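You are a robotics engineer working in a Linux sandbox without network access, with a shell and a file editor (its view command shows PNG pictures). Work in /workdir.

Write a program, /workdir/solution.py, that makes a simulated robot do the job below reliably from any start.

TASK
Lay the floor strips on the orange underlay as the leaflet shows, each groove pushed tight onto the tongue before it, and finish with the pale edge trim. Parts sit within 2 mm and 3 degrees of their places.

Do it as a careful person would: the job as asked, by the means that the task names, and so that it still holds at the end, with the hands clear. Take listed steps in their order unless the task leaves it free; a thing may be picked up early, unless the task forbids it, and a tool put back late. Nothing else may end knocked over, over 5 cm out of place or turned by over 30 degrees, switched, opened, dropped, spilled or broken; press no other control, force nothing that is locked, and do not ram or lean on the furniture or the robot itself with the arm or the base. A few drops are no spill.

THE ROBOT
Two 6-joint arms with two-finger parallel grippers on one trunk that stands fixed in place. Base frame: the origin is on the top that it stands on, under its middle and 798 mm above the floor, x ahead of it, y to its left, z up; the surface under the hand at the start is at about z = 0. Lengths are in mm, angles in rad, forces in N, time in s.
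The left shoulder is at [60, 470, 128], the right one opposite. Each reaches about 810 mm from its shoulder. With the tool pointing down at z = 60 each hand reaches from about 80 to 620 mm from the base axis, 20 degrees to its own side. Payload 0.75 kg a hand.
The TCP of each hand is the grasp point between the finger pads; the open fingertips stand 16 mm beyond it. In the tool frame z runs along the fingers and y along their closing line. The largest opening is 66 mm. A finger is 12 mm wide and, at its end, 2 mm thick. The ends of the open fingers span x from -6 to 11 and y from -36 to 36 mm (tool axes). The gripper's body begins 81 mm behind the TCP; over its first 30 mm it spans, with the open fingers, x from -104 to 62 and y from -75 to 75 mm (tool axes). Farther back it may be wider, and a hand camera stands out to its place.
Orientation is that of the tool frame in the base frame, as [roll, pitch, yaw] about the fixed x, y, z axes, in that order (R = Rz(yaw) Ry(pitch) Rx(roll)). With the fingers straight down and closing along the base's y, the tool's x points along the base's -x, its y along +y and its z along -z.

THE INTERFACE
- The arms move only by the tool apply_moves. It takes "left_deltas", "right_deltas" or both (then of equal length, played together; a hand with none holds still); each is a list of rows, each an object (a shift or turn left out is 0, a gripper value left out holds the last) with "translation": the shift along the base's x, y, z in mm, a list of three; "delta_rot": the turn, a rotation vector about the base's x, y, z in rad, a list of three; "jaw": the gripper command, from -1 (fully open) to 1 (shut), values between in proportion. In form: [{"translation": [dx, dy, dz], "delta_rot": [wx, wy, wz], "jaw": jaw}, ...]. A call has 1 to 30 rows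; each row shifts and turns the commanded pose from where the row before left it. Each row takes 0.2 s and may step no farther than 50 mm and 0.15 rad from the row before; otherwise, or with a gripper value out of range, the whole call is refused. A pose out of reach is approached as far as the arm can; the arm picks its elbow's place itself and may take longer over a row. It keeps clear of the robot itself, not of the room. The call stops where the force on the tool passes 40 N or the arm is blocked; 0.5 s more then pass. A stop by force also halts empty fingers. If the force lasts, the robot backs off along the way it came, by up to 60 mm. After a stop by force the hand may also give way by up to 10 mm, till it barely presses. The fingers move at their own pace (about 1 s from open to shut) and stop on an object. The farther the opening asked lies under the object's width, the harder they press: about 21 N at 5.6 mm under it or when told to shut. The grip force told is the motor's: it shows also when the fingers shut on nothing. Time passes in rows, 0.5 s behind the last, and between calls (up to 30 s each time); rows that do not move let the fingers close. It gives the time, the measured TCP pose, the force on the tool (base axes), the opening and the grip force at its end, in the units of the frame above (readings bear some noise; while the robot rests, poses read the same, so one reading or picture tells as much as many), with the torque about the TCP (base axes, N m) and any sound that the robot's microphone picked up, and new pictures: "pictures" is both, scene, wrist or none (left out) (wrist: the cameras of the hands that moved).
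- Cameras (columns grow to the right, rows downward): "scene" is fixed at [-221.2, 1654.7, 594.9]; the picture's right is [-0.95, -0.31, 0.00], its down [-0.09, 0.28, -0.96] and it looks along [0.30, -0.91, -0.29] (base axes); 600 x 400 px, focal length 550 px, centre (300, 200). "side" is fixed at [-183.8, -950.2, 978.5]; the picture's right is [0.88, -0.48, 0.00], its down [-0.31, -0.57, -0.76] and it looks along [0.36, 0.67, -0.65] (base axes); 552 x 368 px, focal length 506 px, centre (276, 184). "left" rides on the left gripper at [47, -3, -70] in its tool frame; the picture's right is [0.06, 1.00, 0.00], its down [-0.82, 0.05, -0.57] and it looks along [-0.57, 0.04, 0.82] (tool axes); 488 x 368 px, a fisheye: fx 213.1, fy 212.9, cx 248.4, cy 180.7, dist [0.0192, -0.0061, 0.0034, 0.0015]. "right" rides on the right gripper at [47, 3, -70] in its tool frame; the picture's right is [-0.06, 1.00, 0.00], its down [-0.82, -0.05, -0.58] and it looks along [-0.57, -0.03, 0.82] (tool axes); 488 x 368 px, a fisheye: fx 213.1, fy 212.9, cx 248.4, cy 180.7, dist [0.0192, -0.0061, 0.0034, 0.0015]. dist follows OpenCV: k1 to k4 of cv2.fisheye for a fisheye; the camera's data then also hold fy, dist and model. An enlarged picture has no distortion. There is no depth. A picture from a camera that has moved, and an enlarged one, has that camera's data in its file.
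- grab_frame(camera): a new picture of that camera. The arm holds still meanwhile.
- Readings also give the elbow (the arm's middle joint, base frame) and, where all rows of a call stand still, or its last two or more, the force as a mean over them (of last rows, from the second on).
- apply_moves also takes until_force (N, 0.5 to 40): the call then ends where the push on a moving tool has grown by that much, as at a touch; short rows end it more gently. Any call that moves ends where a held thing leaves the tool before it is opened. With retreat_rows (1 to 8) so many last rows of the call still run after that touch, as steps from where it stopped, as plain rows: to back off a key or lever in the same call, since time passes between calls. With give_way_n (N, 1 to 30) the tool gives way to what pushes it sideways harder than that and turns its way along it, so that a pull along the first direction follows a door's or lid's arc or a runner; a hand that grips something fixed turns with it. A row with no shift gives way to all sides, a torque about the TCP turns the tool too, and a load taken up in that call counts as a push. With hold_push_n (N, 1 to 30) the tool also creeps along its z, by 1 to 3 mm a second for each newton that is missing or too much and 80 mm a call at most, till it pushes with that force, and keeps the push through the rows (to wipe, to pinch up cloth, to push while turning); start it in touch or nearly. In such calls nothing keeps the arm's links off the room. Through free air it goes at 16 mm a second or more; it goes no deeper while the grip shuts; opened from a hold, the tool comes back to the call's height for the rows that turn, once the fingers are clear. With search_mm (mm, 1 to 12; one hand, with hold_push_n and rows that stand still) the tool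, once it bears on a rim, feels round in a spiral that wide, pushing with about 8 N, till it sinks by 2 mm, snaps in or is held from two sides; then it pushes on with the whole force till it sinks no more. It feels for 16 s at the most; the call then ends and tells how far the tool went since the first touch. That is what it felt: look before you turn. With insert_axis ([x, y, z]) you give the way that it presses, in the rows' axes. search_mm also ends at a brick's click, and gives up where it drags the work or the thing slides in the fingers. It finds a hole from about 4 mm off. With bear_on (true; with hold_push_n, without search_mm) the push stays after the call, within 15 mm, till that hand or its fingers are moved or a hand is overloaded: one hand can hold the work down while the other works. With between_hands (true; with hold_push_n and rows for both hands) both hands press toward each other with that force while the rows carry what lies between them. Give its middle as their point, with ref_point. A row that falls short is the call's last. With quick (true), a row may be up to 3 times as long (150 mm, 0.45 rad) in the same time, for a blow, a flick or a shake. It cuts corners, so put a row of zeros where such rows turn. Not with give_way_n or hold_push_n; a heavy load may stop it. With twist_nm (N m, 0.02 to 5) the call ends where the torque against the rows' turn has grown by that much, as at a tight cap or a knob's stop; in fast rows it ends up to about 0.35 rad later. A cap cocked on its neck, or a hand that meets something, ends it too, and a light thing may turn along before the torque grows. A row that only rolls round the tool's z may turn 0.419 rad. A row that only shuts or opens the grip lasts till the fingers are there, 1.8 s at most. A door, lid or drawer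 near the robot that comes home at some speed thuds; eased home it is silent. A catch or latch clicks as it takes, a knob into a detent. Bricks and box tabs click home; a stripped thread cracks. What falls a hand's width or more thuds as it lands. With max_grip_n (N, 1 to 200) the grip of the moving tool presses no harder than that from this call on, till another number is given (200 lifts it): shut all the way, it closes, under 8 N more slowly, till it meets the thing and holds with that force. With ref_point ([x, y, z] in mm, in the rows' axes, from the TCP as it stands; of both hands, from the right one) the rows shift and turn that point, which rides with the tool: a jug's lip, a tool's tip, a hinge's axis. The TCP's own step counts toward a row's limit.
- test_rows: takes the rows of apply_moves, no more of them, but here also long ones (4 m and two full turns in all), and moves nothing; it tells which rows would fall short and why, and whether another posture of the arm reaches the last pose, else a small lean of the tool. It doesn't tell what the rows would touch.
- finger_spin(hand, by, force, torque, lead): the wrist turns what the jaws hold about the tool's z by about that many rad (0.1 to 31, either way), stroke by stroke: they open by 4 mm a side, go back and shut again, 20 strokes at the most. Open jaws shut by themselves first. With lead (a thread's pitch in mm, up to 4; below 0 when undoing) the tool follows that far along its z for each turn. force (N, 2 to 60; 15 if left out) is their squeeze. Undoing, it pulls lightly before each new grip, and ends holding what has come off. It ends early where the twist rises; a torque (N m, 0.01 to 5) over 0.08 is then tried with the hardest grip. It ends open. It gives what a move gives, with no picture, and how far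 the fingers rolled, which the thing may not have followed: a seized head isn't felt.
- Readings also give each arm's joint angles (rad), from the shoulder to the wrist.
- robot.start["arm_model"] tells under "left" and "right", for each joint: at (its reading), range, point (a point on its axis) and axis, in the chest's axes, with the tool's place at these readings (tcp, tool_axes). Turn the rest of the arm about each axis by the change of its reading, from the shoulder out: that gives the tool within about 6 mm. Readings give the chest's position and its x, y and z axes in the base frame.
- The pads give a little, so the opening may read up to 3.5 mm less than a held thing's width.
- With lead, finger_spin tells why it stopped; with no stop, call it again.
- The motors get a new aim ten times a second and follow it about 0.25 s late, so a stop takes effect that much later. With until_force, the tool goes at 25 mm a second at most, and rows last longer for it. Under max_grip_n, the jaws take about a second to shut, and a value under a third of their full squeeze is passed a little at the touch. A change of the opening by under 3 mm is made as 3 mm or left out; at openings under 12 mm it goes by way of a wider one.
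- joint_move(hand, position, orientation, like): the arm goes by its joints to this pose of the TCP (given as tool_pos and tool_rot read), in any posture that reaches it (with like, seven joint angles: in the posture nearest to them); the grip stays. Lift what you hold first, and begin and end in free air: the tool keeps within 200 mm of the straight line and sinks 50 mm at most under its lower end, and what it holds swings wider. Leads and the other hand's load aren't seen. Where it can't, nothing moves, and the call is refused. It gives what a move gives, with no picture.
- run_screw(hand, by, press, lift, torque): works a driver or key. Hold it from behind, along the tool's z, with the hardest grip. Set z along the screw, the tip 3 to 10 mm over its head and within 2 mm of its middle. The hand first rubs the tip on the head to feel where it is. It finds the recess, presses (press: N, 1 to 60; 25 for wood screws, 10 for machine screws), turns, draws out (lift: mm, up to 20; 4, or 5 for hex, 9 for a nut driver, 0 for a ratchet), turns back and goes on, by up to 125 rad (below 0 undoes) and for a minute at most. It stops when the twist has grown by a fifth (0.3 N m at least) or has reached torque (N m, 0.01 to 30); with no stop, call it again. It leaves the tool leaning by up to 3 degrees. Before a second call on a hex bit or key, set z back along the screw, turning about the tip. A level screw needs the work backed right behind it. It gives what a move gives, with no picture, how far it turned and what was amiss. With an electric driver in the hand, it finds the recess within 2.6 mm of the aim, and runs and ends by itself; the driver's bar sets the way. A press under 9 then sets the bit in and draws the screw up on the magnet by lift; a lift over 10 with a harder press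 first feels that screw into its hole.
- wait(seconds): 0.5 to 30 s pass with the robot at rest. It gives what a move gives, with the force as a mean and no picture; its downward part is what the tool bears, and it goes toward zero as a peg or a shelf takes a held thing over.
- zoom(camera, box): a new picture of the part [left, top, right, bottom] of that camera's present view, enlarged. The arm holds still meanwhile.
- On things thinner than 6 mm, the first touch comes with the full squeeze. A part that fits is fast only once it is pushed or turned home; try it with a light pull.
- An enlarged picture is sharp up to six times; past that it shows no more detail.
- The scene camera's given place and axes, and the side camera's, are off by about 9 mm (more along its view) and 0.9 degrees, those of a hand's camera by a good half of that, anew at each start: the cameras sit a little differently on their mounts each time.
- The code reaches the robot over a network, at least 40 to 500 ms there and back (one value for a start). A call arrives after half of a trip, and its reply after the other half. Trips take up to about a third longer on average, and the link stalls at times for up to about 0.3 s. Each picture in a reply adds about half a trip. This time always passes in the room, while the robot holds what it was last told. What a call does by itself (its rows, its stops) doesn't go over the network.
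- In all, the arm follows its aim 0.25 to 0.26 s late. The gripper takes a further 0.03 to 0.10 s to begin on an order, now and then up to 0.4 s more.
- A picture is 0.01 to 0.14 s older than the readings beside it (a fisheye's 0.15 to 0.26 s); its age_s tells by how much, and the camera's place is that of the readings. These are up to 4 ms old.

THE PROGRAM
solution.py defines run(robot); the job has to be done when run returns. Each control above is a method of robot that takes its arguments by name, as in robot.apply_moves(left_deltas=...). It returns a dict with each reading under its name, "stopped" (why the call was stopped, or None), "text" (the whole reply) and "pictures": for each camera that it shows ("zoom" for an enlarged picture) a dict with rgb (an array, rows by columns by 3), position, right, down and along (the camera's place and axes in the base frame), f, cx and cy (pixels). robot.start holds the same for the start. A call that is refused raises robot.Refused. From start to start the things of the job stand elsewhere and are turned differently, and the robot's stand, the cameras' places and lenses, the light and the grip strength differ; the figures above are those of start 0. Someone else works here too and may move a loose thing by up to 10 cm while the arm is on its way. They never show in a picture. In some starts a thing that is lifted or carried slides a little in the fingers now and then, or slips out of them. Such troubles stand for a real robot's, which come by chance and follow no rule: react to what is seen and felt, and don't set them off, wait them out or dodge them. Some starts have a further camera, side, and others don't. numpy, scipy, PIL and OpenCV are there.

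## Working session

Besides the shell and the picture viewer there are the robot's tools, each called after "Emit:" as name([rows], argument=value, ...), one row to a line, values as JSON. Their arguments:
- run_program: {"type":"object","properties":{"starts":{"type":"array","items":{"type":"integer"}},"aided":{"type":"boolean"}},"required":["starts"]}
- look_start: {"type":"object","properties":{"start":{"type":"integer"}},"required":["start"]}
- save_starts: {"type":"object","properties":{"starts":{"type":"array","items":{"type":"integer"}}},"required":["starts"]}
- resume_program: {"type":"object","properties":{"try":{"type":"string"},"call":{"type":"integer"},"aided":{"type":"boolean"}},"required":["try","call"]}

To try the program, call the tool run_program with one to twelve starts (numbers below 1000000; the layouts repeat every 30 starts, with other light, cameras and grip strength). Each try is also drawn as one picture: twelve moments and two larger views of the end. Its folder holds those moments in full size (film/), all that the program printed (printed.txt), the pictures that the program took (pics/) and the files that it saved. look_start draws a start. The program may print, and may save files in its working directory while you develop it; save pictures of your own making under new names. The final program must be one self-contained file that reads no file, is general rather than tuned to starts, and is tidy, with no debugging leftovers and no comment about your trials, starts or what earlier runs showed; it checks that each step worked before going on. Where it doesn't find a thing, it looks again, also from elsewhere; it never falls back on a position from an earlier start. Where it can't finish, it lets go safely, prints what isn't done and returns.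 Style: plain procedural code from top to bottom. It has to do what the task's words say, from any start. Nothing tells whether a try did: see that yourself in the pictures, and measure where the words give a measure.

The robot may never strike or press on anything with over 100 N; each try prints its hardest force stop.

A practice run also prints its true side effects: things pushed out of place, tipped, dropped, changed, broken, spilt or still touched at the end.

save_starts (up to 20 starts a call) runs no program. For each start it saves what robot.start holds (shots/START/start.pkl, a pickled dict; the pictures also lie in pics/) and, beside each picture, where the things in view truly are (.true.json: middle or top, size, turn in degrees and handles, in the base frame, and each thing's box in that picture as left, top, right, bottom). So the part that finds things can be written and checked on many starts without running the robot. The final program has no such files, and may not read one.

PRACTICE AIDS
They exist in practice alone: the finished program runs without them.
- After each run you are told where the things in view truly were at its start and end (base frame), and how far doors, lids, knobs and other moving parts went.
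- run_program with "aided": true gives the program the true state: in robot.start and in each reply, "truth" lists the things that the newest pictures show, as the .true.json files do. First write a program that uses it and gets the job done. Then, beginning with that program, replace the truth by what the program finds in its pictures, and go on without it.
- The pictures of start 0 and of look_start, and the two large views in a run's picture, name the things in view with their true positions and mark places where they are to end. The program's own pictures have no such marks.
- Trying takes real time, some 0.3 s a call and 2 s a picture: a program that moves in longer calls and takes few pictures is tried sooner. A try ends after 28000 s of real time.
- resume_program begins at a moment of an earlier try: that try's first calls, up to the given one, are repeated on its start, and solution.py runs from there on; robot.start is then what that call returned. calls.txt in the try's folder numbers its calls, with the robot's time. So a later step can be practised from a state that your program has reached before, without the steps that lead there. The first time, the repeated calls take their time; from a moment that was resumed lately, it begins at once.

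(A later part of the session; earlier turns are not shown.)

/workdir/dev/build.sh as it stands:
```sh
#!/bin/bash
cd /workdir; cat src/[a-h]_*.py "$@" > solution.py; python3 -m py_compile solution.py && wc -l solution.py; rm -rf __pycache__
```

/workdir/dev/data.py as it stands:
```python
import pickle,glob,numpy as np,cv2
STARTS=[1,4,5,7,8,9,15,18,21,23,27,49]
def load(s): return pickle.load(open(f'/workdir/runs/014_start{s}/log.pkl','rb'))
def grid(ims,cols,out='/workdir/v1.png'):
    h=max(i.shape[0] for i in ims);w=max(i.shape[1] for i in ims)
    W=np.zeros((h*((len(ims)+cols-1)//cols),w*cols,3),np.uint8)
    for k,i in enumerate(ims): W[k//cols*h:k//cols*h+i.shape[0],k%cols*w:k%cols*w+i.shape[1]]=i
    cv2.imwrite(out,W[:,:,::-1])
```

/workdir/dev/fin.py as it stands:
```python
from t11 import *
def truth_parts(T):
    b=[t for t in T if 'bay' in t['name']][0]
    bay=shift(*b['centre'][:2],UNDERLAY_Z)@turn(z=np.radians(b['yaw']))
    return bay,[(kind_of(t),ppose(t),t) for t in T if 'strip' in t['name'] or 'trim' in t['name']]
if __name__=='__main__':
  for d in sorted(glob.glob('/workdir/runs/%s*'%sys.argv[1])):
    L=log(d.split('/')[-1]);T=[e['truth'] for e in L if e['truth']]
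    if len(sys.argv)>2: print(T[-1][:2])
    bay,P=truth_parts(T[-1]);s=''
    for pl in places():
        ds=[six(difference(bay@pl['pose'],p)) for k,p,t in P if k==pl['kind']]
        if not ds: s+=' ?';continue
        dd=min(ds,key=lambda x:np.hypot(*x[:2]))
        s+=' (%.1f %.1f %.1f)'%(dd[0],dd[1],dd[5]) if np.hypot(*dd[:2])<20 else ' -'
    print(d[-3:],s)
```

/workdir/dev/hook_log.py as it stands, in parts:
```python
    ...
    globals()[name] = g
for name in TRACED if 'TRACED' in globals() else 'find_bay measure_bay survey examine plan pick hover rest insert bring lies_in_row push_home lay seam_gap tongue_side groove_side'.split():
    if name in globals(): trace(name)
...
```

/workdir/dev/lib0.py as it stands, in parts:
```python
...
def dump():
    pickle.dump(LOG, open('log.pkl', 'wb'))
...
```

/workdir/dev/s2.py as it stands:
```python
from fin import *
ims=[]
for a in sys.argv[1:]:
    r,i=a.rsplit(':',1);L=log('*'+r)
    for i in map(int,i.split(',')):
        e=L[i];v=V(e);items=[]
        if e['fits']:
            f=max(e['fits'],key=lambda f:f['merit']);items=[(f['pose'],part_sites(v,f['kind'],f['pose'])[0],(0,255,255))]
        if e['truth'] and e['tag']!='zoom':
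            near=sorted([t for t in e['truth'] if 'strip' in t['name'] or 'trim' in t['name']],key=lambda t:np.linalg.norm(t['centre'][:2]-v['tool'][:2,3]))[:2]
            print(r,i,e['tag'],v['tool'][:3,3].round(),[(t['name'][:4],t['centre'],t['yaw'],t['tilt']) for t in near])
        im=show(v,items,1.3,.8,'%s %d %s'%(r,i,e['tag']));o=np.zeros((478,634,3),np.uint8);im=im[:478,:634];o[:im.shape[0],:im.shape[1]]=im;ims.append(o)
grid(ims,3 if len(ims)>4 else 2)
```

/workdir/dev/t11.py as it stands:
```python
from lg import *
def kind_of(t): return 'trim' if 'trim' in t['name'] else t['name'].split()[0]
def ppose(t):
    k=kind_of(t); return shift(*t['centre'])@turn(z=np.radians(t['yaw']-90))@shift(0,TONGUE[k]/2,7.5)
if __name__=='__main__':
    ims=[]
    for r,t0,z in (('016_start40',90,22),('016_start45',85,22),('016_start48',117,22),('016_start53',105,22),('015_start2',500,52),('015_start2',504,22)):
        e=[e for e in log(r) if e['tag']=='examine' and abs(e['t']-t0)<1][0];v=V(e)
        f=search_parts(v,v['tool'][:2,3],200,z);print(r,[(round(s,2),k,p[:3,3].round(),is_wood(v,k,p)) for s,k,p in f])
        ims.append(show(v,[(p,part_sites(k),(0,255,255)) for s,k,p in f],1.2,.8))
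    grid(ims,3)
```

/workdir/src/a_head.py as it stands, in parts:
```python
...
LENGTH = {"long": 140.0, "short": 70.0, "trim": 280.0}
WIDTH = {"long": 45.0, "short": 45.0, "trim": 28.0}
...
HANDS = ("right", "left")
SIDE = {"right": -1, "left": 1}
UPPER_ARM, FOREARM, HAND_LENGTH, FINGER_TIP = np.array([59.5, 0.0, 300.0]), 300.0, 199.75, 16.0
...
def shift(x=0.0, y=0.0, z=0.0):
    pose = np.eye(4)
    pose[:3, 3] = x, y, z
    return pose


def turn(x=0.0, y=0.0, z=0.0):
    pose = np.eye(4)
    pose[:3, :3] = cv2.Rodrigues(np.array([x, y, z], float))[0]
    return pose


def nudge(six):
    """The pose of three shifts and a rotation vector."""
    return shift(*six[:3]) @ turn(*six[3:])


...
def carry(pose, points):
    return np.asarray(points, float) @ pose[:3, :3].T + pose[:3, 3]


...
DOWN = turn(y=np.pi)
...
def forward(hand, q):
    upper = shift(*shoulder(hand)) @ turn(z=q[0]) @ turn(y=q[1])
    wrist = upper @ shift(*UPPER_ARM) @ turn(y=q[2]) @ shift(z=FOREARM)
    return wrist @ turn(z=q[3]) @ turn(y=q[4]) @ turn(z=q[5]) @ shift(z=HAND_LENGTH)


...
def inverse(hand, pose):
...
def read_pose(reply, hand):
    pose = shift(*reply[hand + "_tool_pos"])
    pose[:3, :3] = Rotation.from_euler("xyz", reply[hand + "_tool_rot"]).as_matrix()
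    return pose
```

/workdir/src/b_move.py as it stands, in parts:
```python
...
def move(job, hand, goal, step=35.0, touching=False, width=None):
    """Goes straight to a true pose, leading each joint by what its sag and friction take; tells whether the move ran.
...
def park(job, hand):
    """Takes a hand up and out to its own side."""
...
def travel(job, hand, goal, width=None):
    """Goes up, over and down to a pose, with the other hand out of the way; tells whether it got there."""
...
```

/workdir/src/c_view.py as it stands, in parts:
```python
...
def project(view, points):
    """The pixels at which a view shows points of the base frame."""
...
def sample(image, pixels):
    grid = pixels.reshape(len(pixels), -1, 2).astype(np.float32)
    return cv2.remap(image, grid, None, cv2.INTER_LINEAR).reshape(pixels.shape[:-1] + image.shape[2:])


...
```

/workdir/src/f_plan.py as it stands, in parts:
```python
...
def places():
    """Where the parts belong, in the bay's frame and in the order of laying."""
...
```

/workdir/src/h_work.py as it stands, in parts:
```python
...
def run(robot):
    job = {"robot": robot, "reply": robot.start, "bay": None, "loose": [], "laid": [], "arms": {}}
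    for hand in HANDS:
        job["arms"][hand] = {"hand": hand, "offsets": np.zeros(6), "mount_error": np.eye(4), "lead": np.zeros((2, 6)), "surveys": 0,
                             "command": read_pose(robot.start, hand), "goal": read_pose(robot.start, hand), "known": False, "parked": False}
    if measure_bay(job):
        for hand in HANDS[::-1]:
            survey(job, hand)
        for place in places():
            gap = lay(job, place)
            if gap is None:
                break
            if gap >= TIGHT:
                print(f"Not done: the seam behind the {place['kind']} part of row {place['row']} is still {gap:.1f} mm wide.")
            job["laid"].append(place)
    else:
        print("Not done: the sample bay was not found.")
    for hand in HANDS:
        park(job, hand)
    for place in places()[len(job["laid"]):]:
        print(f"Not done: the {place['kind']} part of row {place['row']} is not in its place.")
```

View /workdir/v1.png

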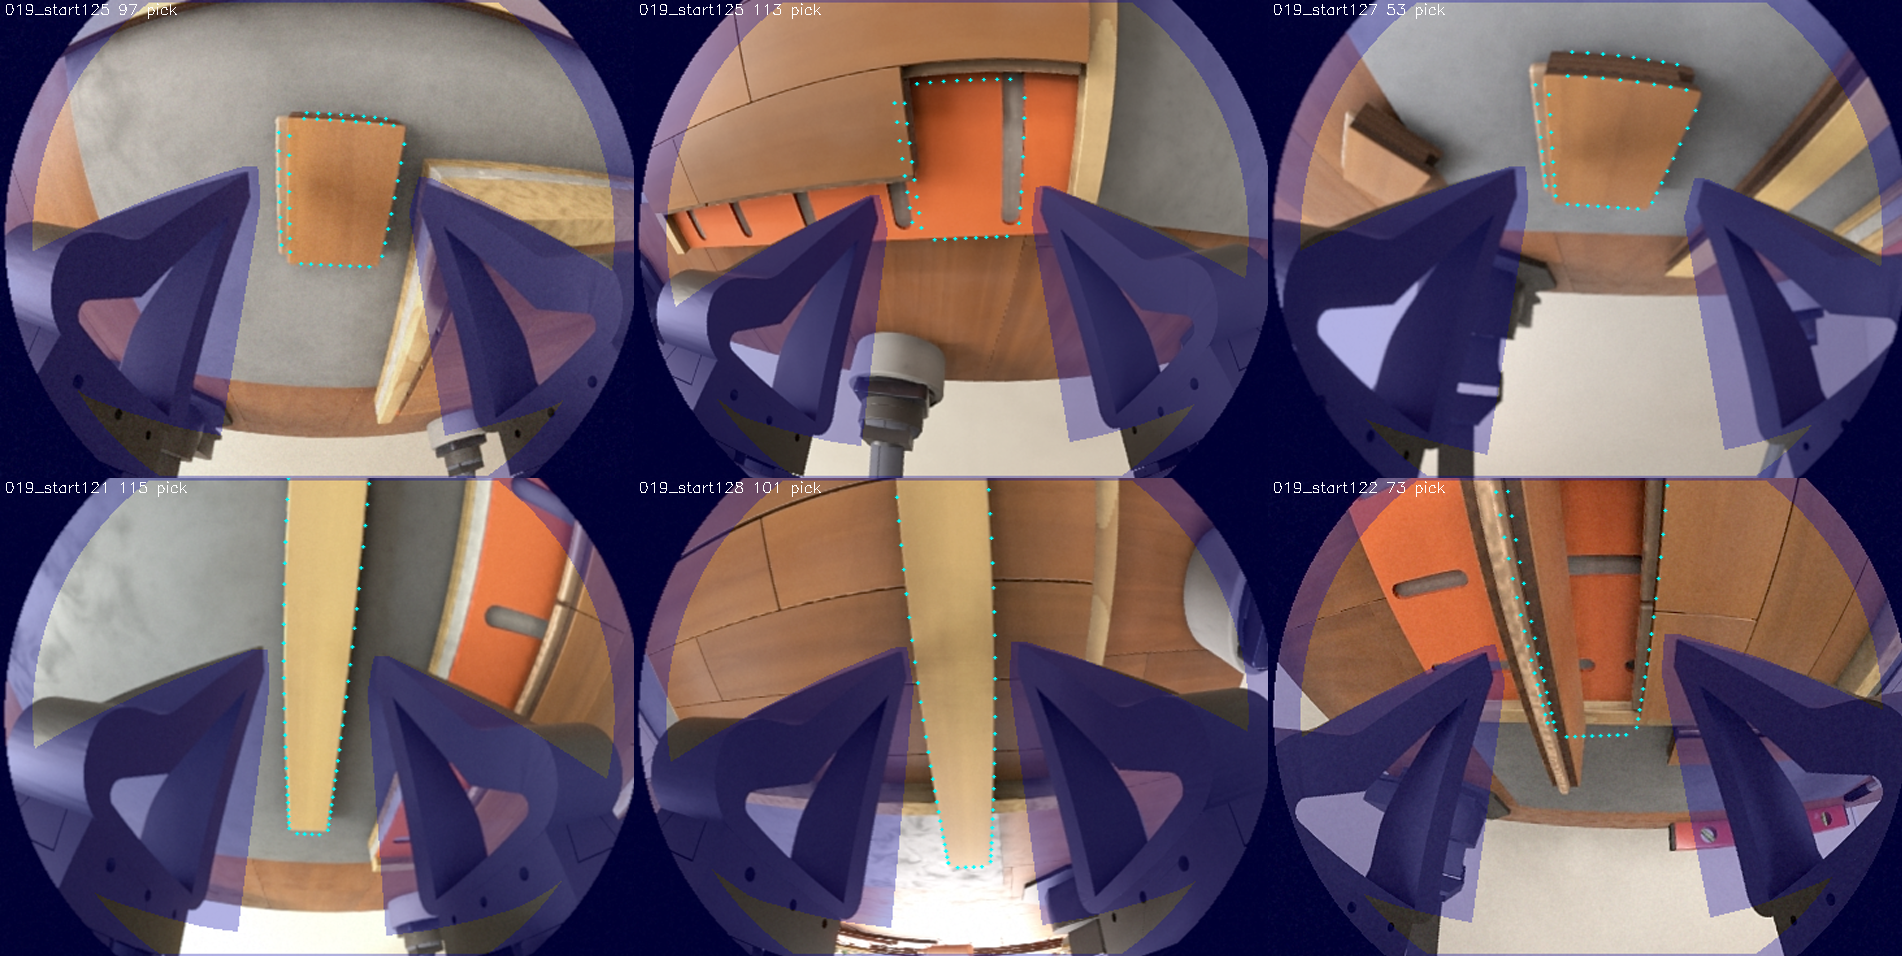

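```bash
cd /workdir/dev && grep -v '  \. ' ../runs/019_start122/out.txt | awk '{t=substr($1,2)+0} t>=530 && t<=680' | sed -E 's/ +/ /g' | cut -c1-150; python3 s2.py 019_start122:70,71,76,82 019_start124:29,58,94,96,100
```

```text
t533 pick right {long [525.6 -478.6 18.7 y173] s1.00} [0.0 -2.5 2.0 y-0] -> [0.0 -2.5 3.3 y-0] #343 v69 cpu0
t538 hover right {long [70.0 -20.5 15.0 y0]} [0.0 -2.5 3.3 y-0] [76.0 -38.5 23.8 y0] -> [0.3 -2.8 1.3 y0] #346 v70 cpu0
t549 STOP stopped in row 1 (right hand): the held thing left the tool; the commanded pose is now the measured one [] [310.8 -94.0 57.3 y-90] op 14.0
t549 insert right {long [70.0 -20.5 15.0 y0]} [0.3 -2.8 1.3 y0] -> False #354 v70 cpu0
t553 hover right {long [70.0 -20.5 15.0 y0]} [0.3 -2.8 1.3 y0] [76.0 -38.5 23.8 y0] -> None #357 v70 cpu0
t553 bring right {long [525.6 -478.6 18.7 y173] s1.00} {long [70.0 -20.5 15.0 y0]} [0.0 -2.5 3.3 y-0] None -> False #357 v70 cpu0
t559 tongue_side right { } {long [328.5 -103.6 56.1 y-90] s1.00} -> True #360 v72 cpu0
t559 examine {long [314.1 -105.0 47.0 y-90] s0.00} -> True #360 v72 cpu1
t559 plan {long [330.1 -103.8 57.7 y-90] s1.00} {long [70.0 -20.5 15.0 y0]} -> (right [-4.7 -2.5 2.5 y180] None) #360 v72 cpu0
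t569 pick right {long [330.1 -103.8 57.7 y-90] s1.00} [-4.7 -2.5 2.5 y180] -> None #366 v73 cpu0
t588 tongue_side right { } {long [334.4 -104.5 23.4 y-91] s1.00} -> False #374 v77 cpu0
t591 tongue_side right { } {long [339.7 -103.7 15.1 y-91] s1.00} -> True #377 v79 cpu0
t591 examine {long [330.1 -103.8 57.7 y-90] s1.00} -> True #377 v79 cpu10
t591 plan {long [340.2 -103.9 13.3 y89] s1.00} {long [70.0 -20.5 15.0 y0]} -> (right [0.0 -2.5 2.0 y-0] None) #377 v79 cpu1
t602 pick right {long [340.2 -103.9 13.3 y89] s1.00} [0.0 -2.5 2.0 y-0] -> None #380 v80 cpu0
t625 tongue_side right { } {long [328.5 -109.9 62.6 y75] s1.00} -> True #388 v84 cpu0
t625 examine {long [340.2 -103.9 13.3 y89] s1.00} -> True #388 v84 cpu10
t625 plan {long [328.3 -109.7 60.5 y75] s1.00} {long [70.0 -20.5 15.0 y0]} -> (right [-0.0 -2.5 2.0 y180] None) #388 v84 cpu0
t633 pick right {long [328.3 -109.7 60.5 y75] s1.00} [-0.0 -2.5 2.0 y180] -> [-0.7 -2.5 0.4 y180] #392 v85 cpu0
t640 hover right {long [70.0 -20.5 15.0 y0]} [-0.7 -2.5 0.4 y180] [76.0 -38.5 23.8 y0] -> [-1.4 -3.1 0.1 y180] #395 v86 cpu0
t650 insert right {long [70.0 -20.5 15.0 y0]} [-1.4 -3.1 0.1 y180] -> True #403 v86 cpu0
t653 bring right {long [328.3 -109.7 60.5 y75] s1.00} {long [70.0 -20.5 15.0 y0]} [-0.7 -2.5 0.4 y180] None -> True #405 v86 cpu0
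t654 lies_in_row right {long [70.0 -20.5 15.0 y0]} {long [314.2 -98.1 47.0 y-90] s1.00} -> True #407 v87 cpu0
t672 seam_gap right {long [70.0 -20.5 15.0 y0]} {long [316.5 -97.8 49.1 y-90] s1.00} -> 0.00 #421 v89 cpu0
t672 push_home right {long [70.0 -20.5 15.0 y0]} {long [316.5 -97.8 49.1 y-90] s1.00} -> 0.00 #421 v89 cpu0
t672 lay {long [70.0 -20.5 15.0 y0]} -> 0.00 #421 v89 cpu24
t678 tongue_side left { } {short [474.1 242.8 22.5 y20] s1.00} -> True #425 v91 cpu0
t678 examine {short [474.4 246.1 26.6 y19] s0.77} -> True #425 v91 cpu1
t678 plan {short [473.6 243.7 23.5 y-160] s1.00} {short [-105.0 -65.5 15.0 y0]} -> (left [-0.0 -2.5 2.0 y180] None) #425 v91 cpu0
019_start122 70 hover [ 310. -106.   97.] [('long', [309.0, -107.0, 90.0], -1.0, 16), ('shor', [373.0, -133.0, 40.0], 0.0, 0)]
019_start122 71 examine [314. -99. 122.] [('long', [313.0, -109.0, 61.0], -90.0, 90), ('shor', [373.0, -133.0, 40.0], 0.0, 0)]
019_start122 76 examine [ 343. -108.  101.] [('long', [330.0, -110.0, 61.0], -90.0, 90), ('shor', [373.0, -133.0, 40.0], 0.0, 0)]
019_start122 82 examine [ 328. -106.  189.] [('long', [331.0, -110.0, 52.0], 166.0, 174), ('shor', [373.0, -133.0, 40.0], 0.0, 0)]
019_start124 29 examine [447. -59. 117.] [('long', [457.0, -84.0, 40.0], -175.0, 0), ('long', [311.0, 63.0, 40.0], 85.0, 0)]
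019_start124 58 examine [ 309. -256.  100.] [('long', [299.0, -278.0, 17.0], -122.0, 0), ('long', [292.0, -463.0, 16.0], 171.0, 7)]
019_start124 94 examine [331.  74. 123.] [('long', [310.0, 64.0, 40.0], 85.0, 0), ('shor', [360.0, 143.0, 31.0], -95.0, 61)]
019_start124 96 examine [354. 113. 126.] [('shor', [360.0, 143.0, 31.0], -95.0, 61), ('pale', [365.0, 175.0, 17.0], -90.0, 0)]
```

View /workdir/v1.png

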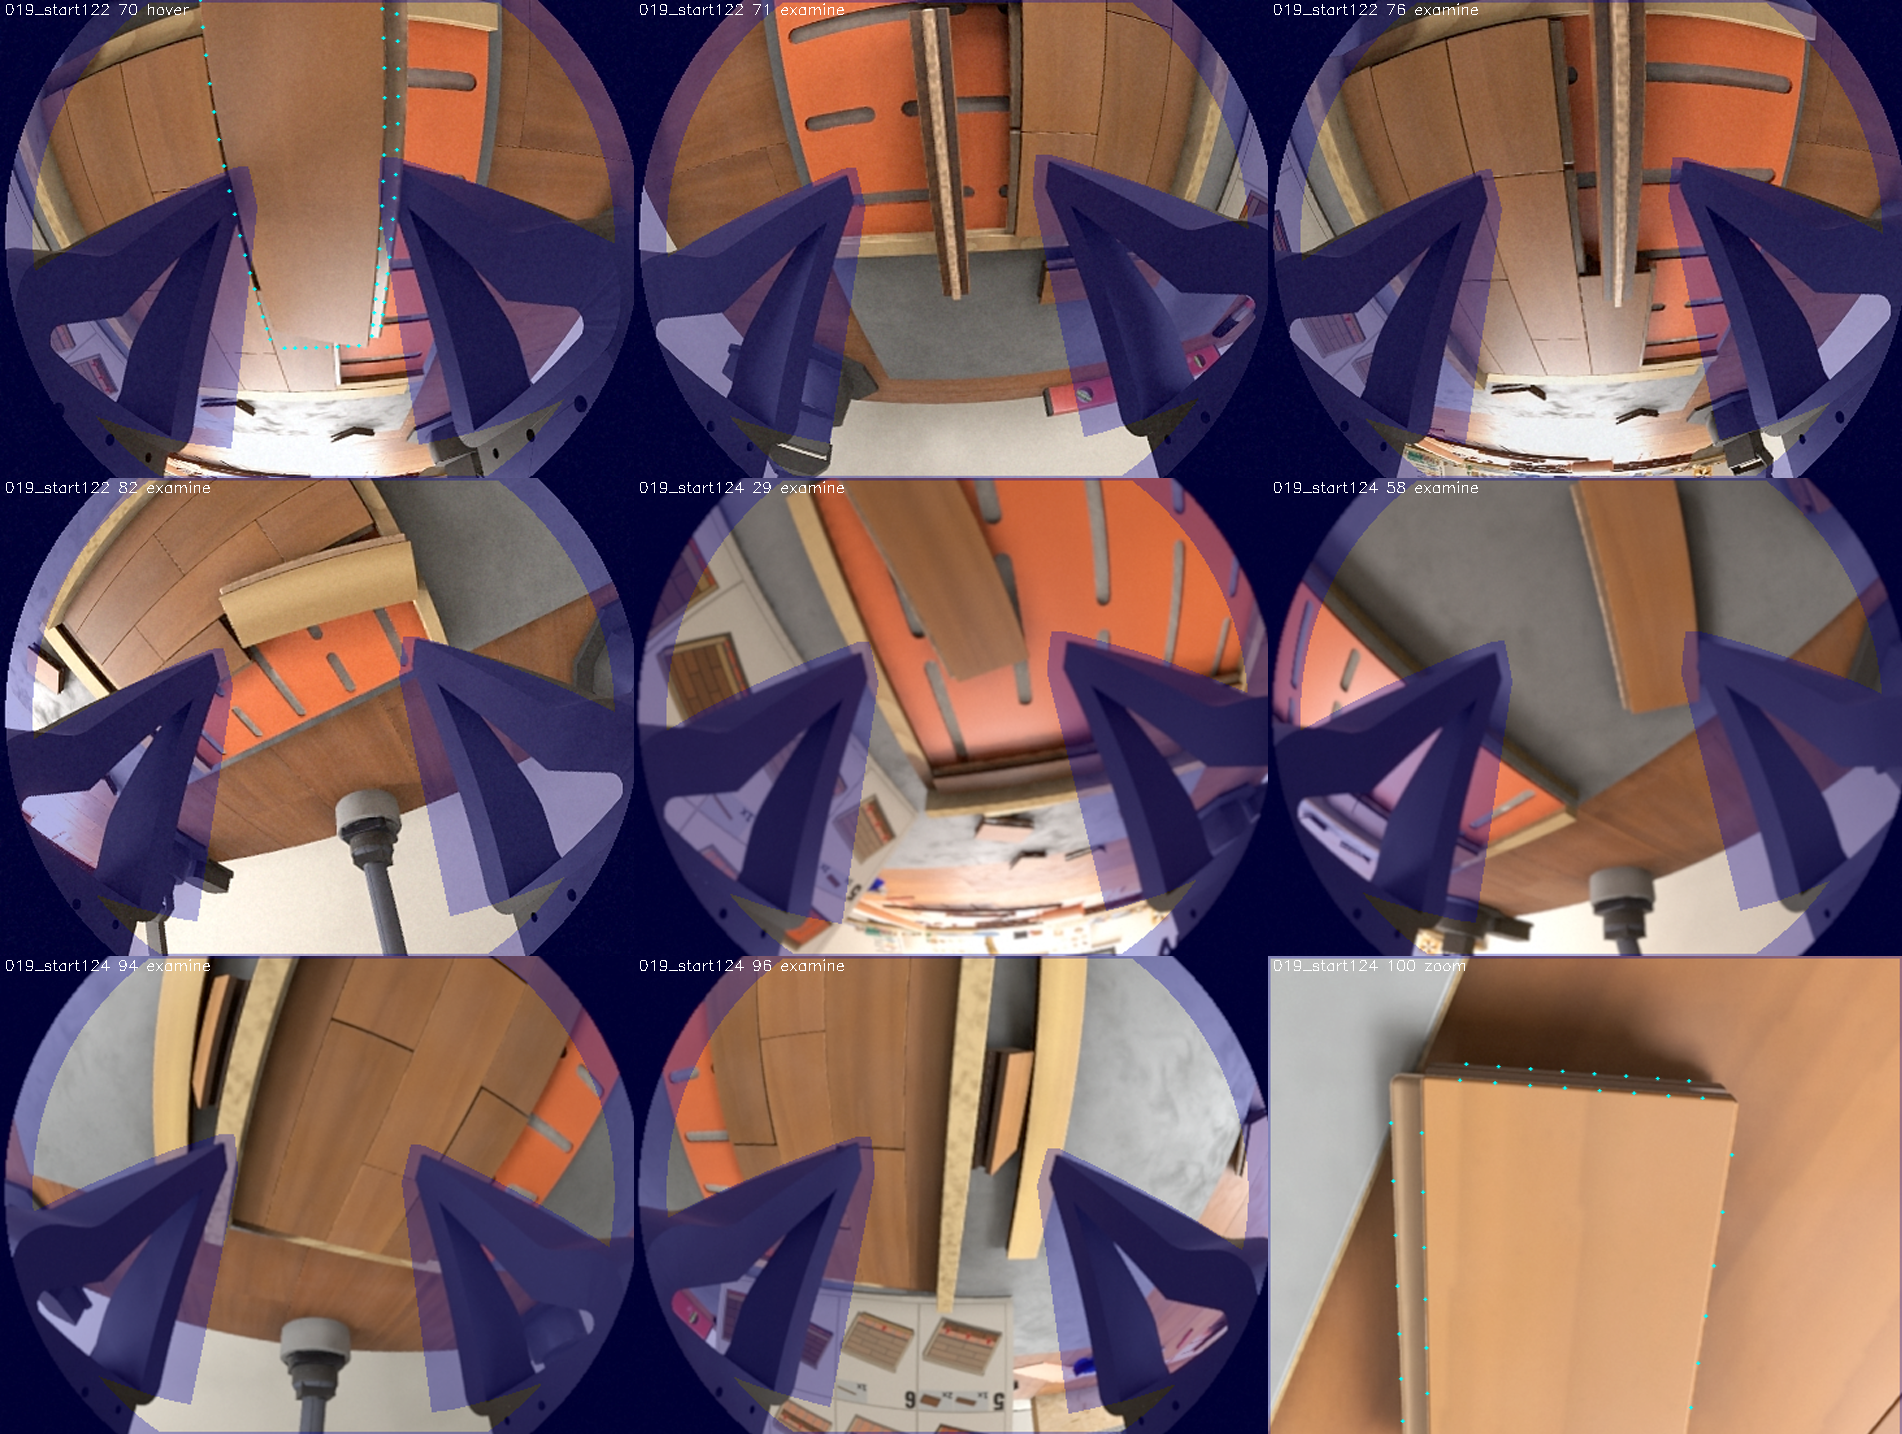

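```bash
cd /workdir/dev && cat > s3.py <<'EOF'
from fin import *
def darkness(view, pose, x0, x1):
    # pose: frame with the seam along x at y=0,z=0
    best=None
    x,y=np.meshgrid(np.arange(x0,x1,.5),np.arange(-9,9.01,.25))
    pix=project(view,carry(pose,np.stack([x,y,0*x],-1)))
    if not sample(view['clear'],pix).all(): return np.nan
    g=sample(view['picture']['rgb'].astype(np.float32).mean(2),pix).mean(1)+5
    top=ndimage.grey_closing(g,25)
    d=1-g/top
    return np.convolve(d,np.ones(17)*.25,'valid').max()
if __name__=='__main__':
  for r in sys.argv[1:]:
    L=log('019_start'+r);print(r)
    for i,e in enumerate(L):
        if e['tag']!='seam_gap':continue
        v=V(e);pl=places()[e['laid']];f=max(e['fits'],key=lambda f:f['merit']);k=pl['kind']
        P=f['pose']@shift(y=WIDTH[k]/2);h=LENGTH[k]/2
        xs=np.arange(-h+4,h-19,20.5)
        s=' '.join('%.2f'%darkness(v,P,x,x+20) for x in xs)
        z=' '.join('%.2f'%darkness(V(L[i+1]),P,x,x+20) for x in (-25,5)) if i+1<len(L) and L[i+1]['tag']=='zoom' else ''
        print('  ',i,k[0],s,'| z',z)
EOF
python3 s3.py 126 123 120 128
```

```text
126
   23 l 0.30 0.31 0.27 0.24 0.29 0.25 | z 0.35 0.35
   30 l 0.32 0.31 0.28 0.23 0.37 0.33 | z 0.42 0.38
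   41 s 0.22 0.23 0.20 | z 0.30 0.26
   48 l 0.30 0.31 0.22 0.27 0.23 0.25 | z 0.32 0.30
   55 s 0.24 0.17 0.13 | z 0.30 0.26
   62 l 0.25 0.26 0.20 0.18 0.09 0.10 | z 0.34 0.24
   69 l 0.26 0.23 0.17 0.18 0.20 0.15 | z 0.27 0.32
   76 s 0.19 0.17 0.14 | z 0.28 0.24
   83 l 0.21 0.17 0.08 0.16 0.24 0.20 | z 0.28 0.26
   90 s 0.17 0.11 0.08 | z 0.24 0.20
   100 t nan nan nan 0.16 0.10 0.13 0.18 0.22 0.13 0.22 1.40 1.37 1.23 | z 0.42 0.51
123
   23 l 0.28 0.34 0.23 0.26 0.21 0.26 | z 0.32 0.33
   30 l 0.37 0.23 0.36 0.34 0.29 0.31 | z 0.38 0.28
   37 s 0.20 0.18 0.17 | z 0.26 0.24
   44 l 0.21 0.25 0.21 0.09 0.22 0.22 | z 0.26 0.25
   56 s 0.29 0.14 0.15 | z 0.30 0.26
   63 l 0.25 0.25 0.18 0.25 0.31 0.23 | z 0.29 0.25
   70 l 0.25 0.21 0.16 0.21 0.29 0.21 | z 0.29 0.34
   77 s 0.16 0.12 0.20 | z 0.29 0.25
   85 l 0.30 0.36 0.24 0.25 0.24 0.13 | z 0.29 0.21
   94 s 0.19 0.05 0.09 | z 0.31 0.26
   104 t nan nan nan 0.08 0.05 0.04 0.06 0.04 0.05 0.03 0.08 0.06 0.05 | z 0.16 0.18
120
   23 l 0.24 0.20 0.22 0.21 0.12 0.14 | z 0.36 0.34
   36 l 0.28 0.29 0.27 0.28 0.26 0.28 | z 0.40 0.35
   43 s 0.28 0.28 0.24 | z 0.33 0.31
   51 l 0.25 0.20 0.17 0.12 0.05 0.06 | z 0.32 0.25
   58 s 0.22 0.19 0.16 | z 0.28 0.24
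   65 l 0.15 0.17 0.17 0.09 0.16 0.13 | z 0.29 0.26
   75 l 0.12 0.13 0.12 0.03 0.08 0.13 | z 0.26 0.22
   82 s 0.22 0.16 0.21 | z 0.31 0.30
   92 l 0.17 0.12 0.05 0.21 0.24 0.14 | z 0.25 0.31
   101 s 0.13 0.14 0.09 | z 0.30 0.24
   112 t nan nan nan 0.11 0.09 0.08 0.08 0.06 0.04 0.03 0.12 0.11 0.08 | z 0.20 0.21
128
   23 l 0.16 0.22 0.14 0.32 0.10 0.12 | z 0.31 0.31
   30 l 0.14 0.18 0.13 0.12 0.17 0.20 | z 0.30 0.30
   37 s 0.20 0.17 0.18 | z 0.39 0.36
   44 l 0.20 0.11 0.13 0.11 0.17 0.19 | z 0.27 0.32
   51 s 0.26 0.53 0.80 | z 0.53 0.86
   58 l 0.17 0.16 0.14 0.12 0.10 0.10 | z 0.34 0.27
   65 l 0.23 0.11 0.09 0.14 0.14 0.19 | z 0.26 0.34
   74 s 0.16 0.13 0.09 | z 0.30 0.25
   81 l 0.14 0.12 0.15 0.13 0.12 0.10 | z 0.31 0.28
   92 s 0.19 0.12 0.07 | z 0.28 0.23
   112 t nan nan nan nan 0.15 0.11 0.10 0.08 0.07 0.03 0.13 0.13 0.12 | z 0.20 0.19
```

```bash
cd /workdir && cat > dev/hook_probe.py <<'EOF'


import pickle
def run(robot):
    rng = np.random.default_rng(1); out = []
    job = {"robot": robot, "reply": robot.start, "bay": None, "loose": [], "laid": [], "arms": {}}
    for hand in HANDS:
        job["arms"][hand] = {"hand": hand, "offsets": np.zeros(6), "mount_error": np.eye(4), "lead": np.zeros((2, 6)), "surveys": 0,
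                             "command": read_pose(robot.start, hand), "goal": read_pose(robot.start, hand), "known": False, "parked": False}
    for hand in HANDS:
        for h in HANDS: park(job, h)
        for x, y in ((300, 300), (400, 100), (250, -50)):
            base = shift(x, y * SIDE[hand], 170) @ turn(z=rng.uniform(-1, 1)) @ DOWN
            travel(job, hand, base)
            for k in range(16):
                move(job, hand, base @ nudge(rng.normal(0, [8, 8, 8, .03, .03, .05])))
                r = job['reply']
                out.append((hand, x, inverse(hand, job['arms'][hand]['command']), inverse(hand, read_pose(r, hand)), np.r_[r[hand + '_wrist_force'], np.multiply(r[hand + '_wrist_torque'], 1000)]))
    pickle.dump(out, open('probe.pkl', 'wb'))
EOF
dev/build.sh dev/hook_probe.py
```

```text
1267 solution.py
```

Emit:
run_program(starts=[104])

```text
start 104: the program ran to its end; ended at 162 s after 106 calls; force stops 0; side effects: none; picture: runs/020_start104/film.png
truly, at the start (base frame, mm): sample bay middle [350.0, -30.0, 36.0], turned -90.0 degrees; long floor strip middle [290.0, -243.0, 17.0], turned -92.0 degrees; long floor strip middle [290.0, -323.0, 17.0], turned -89.0 degrees; short floor strip middle [335.0, 248.0, 17.0], turned -44.0 degrees; long floor strip middle [290.0, -403.0, 17.0], turned -89.0 degrees; short floor strip middle [313.0, 350.0, 17.0], turned 156.0 degrees; long floor strip middle [460.0, -243.0, 17.0], turned -89.0 degrees; long floor strip middle [460.0, -323.0, 17.0], turned -92.0 degrees; short floor strip middle [437.0, 253.0, 17.0], turned -15.0 degrees; long floor strip middle [459.0, -453.0, 17.0], turned 40.0 degrees; short floor strip middle [482.0, 435.0, 12.0], turned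 -46.0 degrees; pale edge trim middle [365.0, 175.0, 17.0], turned -90.0 degrees; grey work board middle [495.0, -30.0, 5.0], turned -90.0 degrees; leaflet middle [684.0, -30.0, 142.0], turned -90.0 degrees
truly, at the end (base frame, mm): sample bay middle [350.0, -30.0, 36.0], turned -90.0 degrees; long floor strip middle [290.0, -243.0, 17.0], turned -92.0 degrees; long floor strip middle [290.0, -323.0, 17.0], turned -89.0 degrees; short floor strip middle [335.0, 248.0, 17.0], turned -44.0 degrees; long floor strip middle [290.0, -403.0, 17.0], turned -89.0 degrees; short floor strip middle [313.0, 350.0, 17.0], turned 156.0 degrees; long floor strip middle [460.0, -243.0, 17.0], turned -89.0 degrees; long floor strip middle [460.0, -323.0, 17.0], turned -92.0 degrees; short floor strip middle [437.0, 253.0, 17.0], turned -15.0 degrees; long floor strip middle [459.0, -453.0, 17.0], turned 40.0 degrees; short floor strip middle [482.0, 435.0, 12.0], turned -46.0 degrees; pale edge trim middle [365.0, 175.0, 17.0], turned -90.0 degrees; grey work board middle [495.0, -30.0, 5.0], turned -90.0 degrees; leaflet middle [684.0, -30.0, 142.0], turned -90.0 degrees
```

```bash
cd /workdir/dev && cat > p2.py <<'EOF'
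from lg import *
out=pickle.load(open(sorted(glob.glob('/workdir/runs/*/probe.pkl'))[-1],'rb'))
def jac(hand,q):
    p=forward(hand,q);J=[]
    for k in range(6):
        p2=forward(hand,q+1e-4*np.eye(6)[k]);J.append(np.r_[(p2-p)[:3,3],Rotation.from_matrix(p2[:3,:3]@p[:3,:3].T).as_rotvec()]/1e-4)
    return np.array(J).T
for hand in HANDS:
  for x in (300,400,250):
    D=[(q-c,jac(hand,q).T@w/1000) for h,xx,c,q,w in out if h==hand and xx==x]
    d=np.array([a for a,b in D]);t=np.array([b for a,b in D])
    print(hand,x,'K',np.array([np.polyfit(d[:,k],t[:,k],1)[0] for k in range(6)]).round(1),'r',np.array([np.corrcoef(d[:,k],t[:,k])[0,1] for k in range(6)]),'fr',t.std(0))
EOF
python3 p2.py
```

```text
right 300 K [ 20.1  10.  186.   -5.5  -1.5   3. ] r [ 0.41  0.39  0.92 -0.17 -0.01  0.56] fr [0.19 0.37 1.38 0.11 0.81 0.02]
right 400 K [  21.2  -22.7  246.5   14.4 -168.4    3.2] r [ 0.28 -0.53  0.88  0.5  -0.51  0.44] fr [0.24 0.92 2.32 0.1  1.73 0.03]
right 250 K [18.6 -0.7 25.3 10.1 -1.   3.8] r [ 0.24 -0.02  0.12  0.32 -0.    0.66] fr [0.26 0.9  1.7  0.12 1.6  0.02]
left 300 K [  36.     0.6  208.7    0.8 -136.2    0.2] r [ 0.64  0.02  0.96  0.02 -0.6   0.06] fr [0.2  0.41 1.69 0.15 0.89 0.02]
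left 400 K [  10.5  -17.4  208.2   10.7 -243.4    4. ] r [ 0.12 -0.53  0.88  0.21 -0.73  0.58] fr [0.24 0.74 2.25 0.11 1.75 0.02]
left 250 K [ 33.6   1.7  90.2  11.  -57.5   1.2] r [ 0.28  0.04  0.48  0.31 -0.22  0.18] fr [0.31 1.   1.82 0.11 1.74 0.02]
```

```bash
cd /workdir/dev && cat >> p2.py <<'EOF'
print()
for mode in (0,1,2):
 for hand in HANDS[:1]:
  for x in (300,400,250):
    D=[]
    for h,xx,c,q,w in out:
        if h==hand and xx==x:
            J=jac(hand,q);p=forward(hand,q);w=w.copy()
            if mode==0: w[3:]=np.cross(-HAND_LENGTH*p[:3,2],w[:3])
            if mode==1: w[3:]=0
            if mode==2: w[3:]*=-1
            D.append((q-c,J.T@w/1000))
    d=np.array([a for a,b in D]);t=np.array([b for a,b in D])
    print(mode,x,'K',np.array([np.polyfit(d[:,k],t[:,k],1)[0] for k in range(6)]).round(1),'r',np.array([np.corrcoef(d[:,k],t[:,k])[0,1] for k in range(6)]),'fr',t.std(0))
for o in out[16:22]: print((o[3]-o[2])*1000,o[4])
EOF
python3 p2.py | tail -16
```

```text
0 300 K [22.1 56.9 91.2  0.   0.   0. ] r [0.43 0.97 0.92 0.33 0.32 0.46] fr [0.2  0.84 0.67 0.   0.   0.  ]
0 400 K [22.8 49.7 73.9 -0.   0.  -0. ] r [ 0.31  0.98  0.91 -0.31  0.64 -0.18] fr [0.22 1.1  0.67 0.   0.   0.  ]
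0 250 K [25.1 59.5 -0.1  0.  -0.  -0. ] r [ 0.3   0.98 -0.    0.13 -0.08 -0.41] fr [0.28 1.22 0.4  0.   0.   0.  ]
1 300 K [ 20.9  10.3 192.7 -14.3 -24.3   0. ] r [ 0.41  0.34  0.93 -0.39 -0.13   nan] fr [0.2  0.43 1.42 0.13 0.83 0.  ]
1 400 K [  24.2  -25.4  258.3    3.3 -187.9   -0. ] r [ 0.31 -0.54  0.88  0.13 -0.54 -0.22] fr [0.24 1.03 2.42 0.09 1.81 0.  ]
1 250 K [21.6 -0.2 27.3  1.8 -5.8 -0. ] r [ 0.28 -0.    0.12  0.06 -0.02 -0.41] fr [0.26 1.   1.78 0.1  1.66 0.  ]
2 300 K [ 21.6  10.5 199.5 -23.1 -47.1  -3. ] r [ 0.4   0.3   0.93 -0.52 -0.25 -0.56] fr [0.21 0.51 1.47 0.15 0.86 0.02]
2 400 K [  27.2  -28.1  270.1   -7.7 -207.4   -3.2] r [ 0.33 -0.54  0.89 -0.22 -0.56 -0.44] fr [0.26 1.13 2.52 0.12 1.91 0.03]
2 250 K [ 24.5   0.4  29.2  -6.5 -10.6  -3.8] r [ 0.33  0.01  0.13 -0.23 -0.04 -0.66] fr [0.25 1.11 1.86 0.1  1.73 0.02]
[ 4.85  4.6  13.54 -2.04 -5.99 -0.39] [ -6.3  -7.3  -3.8 150.  -30.   50. ]
[-1.52 48.68 -3.82 -7.23  3.12  7.04] [   8.1    7.6    2.5 -110.    50.    10. ]
[-0.65  5.44 11.98  1.79 -4.32  0.29] [ -6.5  -7.1  -3.2 120.  -40.    0. ]
[ 2.77 10.51  4.12 -3.03  2.43  4.95] [  -6.1   -6.8   -3.5   50.  -120.   -60. ]
[ 2.15 50.66 -7.12  5.4   7.09 -8.65] [  7.8   7.6   2.2 -10.  160.    0. ]
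[-5.72 45.95 14.93  2.35 -6.94 -2.8 ] [   0.7   -0.1   -2.9   70.  -130.    20. ]
numpy/lib/_function_base_impl.py:3065: RuntimeWarning: invalid value encountered in divide
  c /= stddev[:, None]
numpy/lib/_function_base_impl.py:3066: RuntimeWarning: invalid value encountered in divide
  c /= stddev[None, :]
```

```bash
cd /workdir/dev && cat > c1.py <<'EOF'
from fin import *
def hue(view,points):
    pixels=project(view,points);shown=sample(view['clear'],pixels)>0
    if shown.mean()<.5: return None
    r,g,b=np.median(np.log(sample(view['image'],pixels)[shown]+12),axis=0);return np.array([r-g,g-b,g])
def patch(x,y,z): 
    X,Y=np.meshgrid(np.linspace(*x,12),np.linspace(*y,5));return np.stack([X,Y,0*X+z],-1)
for r in sys.argv[1:]:
    L=log('019_start'+r)
    for hand in HANDS:
        R={'st':[],'un':[],'wall':[],'strip':[],'trim':[],'under':[]}
        bay=[e['bay'] for e in L if e['tag']=='survey'][0]
        for e in L:
            if e['hand']!=hand or e['tag']=='zoom':continue
            if e['tag'] in('measure_bay','find_bay'):
                v=V(e)
                for k,p in (('st',patch((-120,120),(98,108),15)),('un',patch((-100,100),(-110,60),0)),('wall',patch((-120,120),(122,129),30))):
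                    R[k].append(hue(v,carry(bay,p)))
            if e['tag'] in('examine','pick','survey'):
                v=V(e)
                for k,p,t in truth_parts(e['truth'])[1]:
                    if np.linalg.norm(p[:2,3]-v['tool'][:2,3])<(130 if e['tag']=='survey' else 40) and (t['tilt']<15 or t['tilt']>165):
                        R['under' if t['tilt']>90 else 'trim' if k=='trim' else 'strip'].append(hue(v,carry(p,patch((-25,25),(-7,7),0))))
        s=''
        for k,x in R.items():
            x=np.array([a for a in x if a is not None])
            if len(x)==0: continue
            s+=' %s %.2f/%.2f'%(k,*np.median(x,0)[:2])
            if k in('strip','un','trim'): s+='(%.2f-%.2f %.2f-%.2f)'%(x[:,0].min(),x[:,0].max(),x[:,1].min(),x[:,1].max())
        print(r,hand[0],s)
EOF
python3 c1.py 120 121 122 123 124 125 126 127 128 130
```

```text
120 r  st 0.32/0.25 un 0.69/0.46(0.65-0.72 0.42-0.53) wall 0.23/0.31 strip 0.41/0.40(0.36-0.44 0.32-0.46)
120 l  st 0.32/0.35 un 0.55/0.44(0.55-0.58 0.37-0.46) wall 0.11/0.30 strip 0.30/0.37(0.24-0.31 0.32-0.45) trim 0.11/0.37(0.11-0.11 0.37-0.37)
121 r  st 0.42/0.47 un 0.69/0.51(0.57-0.71 0.31-0.56) wall 0.19/0.42 strip 0.40/0.45(0.14-0.44 0.12-0.51)
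121 l  st 0.36/0.42 un 0.69/0.54(0.66-0.70 0.51-0.58) wall 0.16/0.37 strip 0.37/0.43(0.26-0.40 0.21-0.50) trim 0.18/0.46(0.18-0.18 0.45-0.46)
122 r  st 0.40/0.36 un 0.76/0.52(0.74-0.76 0.49-0.54) wall 0.19/0.35 strip 0.43/0.42(0.36-0.46 0.28-0.46) under 0.24/0.38
122 l  st 0.40/0.39 un 0.73/0.56(0.71-0.75 0.49-0.58) wall 0.18/0.35 strip 0.41/0.44(0.32-0.42 0.28-0.50) trim 0.21/0.45(0.21-0.21 0.45-0.45)
123 r  st 0.40/0.41 un 0.75/0.59(0.73-0.75 0.46-0.63) wall 0.20/0.40 strip 0.41/0.47(0.28-0.45 0.28-0.55)
123 l  st 0.43/0.46 un 0.77/0.63(0.73-0.78 0.61-0.64) wall 0.21/0.43 strip 0.44/0.49(0.39-0.45 0.39-0.54) trim 0.24/0.52(0.24-0.24 0.52-0.52)
124 r  st 0.36/0.35 un 0.77/0.53(0.74-0.79 0.43-0.57) wall 0.25/0.30 strip 0.45/0.41(0.24-0.48 0.15-0.48)
124 l  st 0.38/0.36 un 0.74/0.52(0.70-0.75 0.49-0.57) wall 0.16/0.34 strip 0.40/0.42(0.31-0.43 0.31-0.49) trim 0.21/0.42(0.21-0.21 0.41-0.44)
125 r  st 0.47/0.31 un 0.64/0.41(0.60-0.65 0.32-0.47) wall 0.29/0.20 strip 0.42/0.43(0.33-0.45 0.32-0.49)
125 l  st 0.44/0.42 un 0.59/0.41(0.54-0.62 0.38-0.47) wall 0.17/0.30 strip 0.42/0.48(0.28-0.45 0.33-0.51) trim 0.11/0.38(0.09-0.12 0.36-0.39)
126 r  st 0.36/0.29 un 0.73/0.49(0.71-0.74 0.33-0.54) wall 0.18/0.27 strip 0.39/0.40(0.35-0.42 0.32-0.45)
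126 l  st 0.41/0.38 un 0.74/0.54(0.72-0.76 0.51-0.57) wall 0.20/0.35 strip 0.39/0.39(0.31-0.43 0.23-0.43) trim 0.23/0.43(0.23-0.23 0.43-0.43)
127 r  st 0.35/0.31 un 0.74/0.51(0.72-0.76 0.44-0.54) wall 0.20/0.33 strip 0.40/0.41(0.34-0.44 0.24-0.46)
127 l  st 0.39/0.36 un 0.74/0.51(0.71-0.76 0.43-0.55) wall 0.18/0.34 strip 0.40/0.40(0.29-0.43 0.22-0.44) trim 0.20/0.41(0.20-0.20 0.40-0.42)
128 r  st 0.33/0.30 un 0.72/0.52(0.70-0.74 0.42-0.54) wall 0.18/0.33 strip 0.41/0.40(0.23-0.45 0.33-0.46) trim 0.23/0.44(0.23-0.23 0.44-0.45)
128 l  st 0.38/0.35 un 0.72/0.53(0.69-0.74 0.49-0.56) wall 0.17/0.33 strip 0.40/0.40(0.24-0.42 0.25-0.46) trim 0.20/0.43(0.20-0.20 0.43-0.43)
130 r  st 0.37/0.36 un 0.70/0.56(0.69-0.74 0.47-0.60) wall 0.19/0.39 strip 0.42/0.46(0.20-0.45 0.37-0.51) trim 0.21/0.47(0.21-0.22 0.45-0.48)
130 l  st 0.47/0.42 un 0.83/0.64(0.78-0.85 0.58-0.67) wall 0.25/0.41 strip 0.45/0.48(0.38-0.50 0.39-0.52) trim 0.24/0.52(0.24-0.24 0.52-0.52)
```

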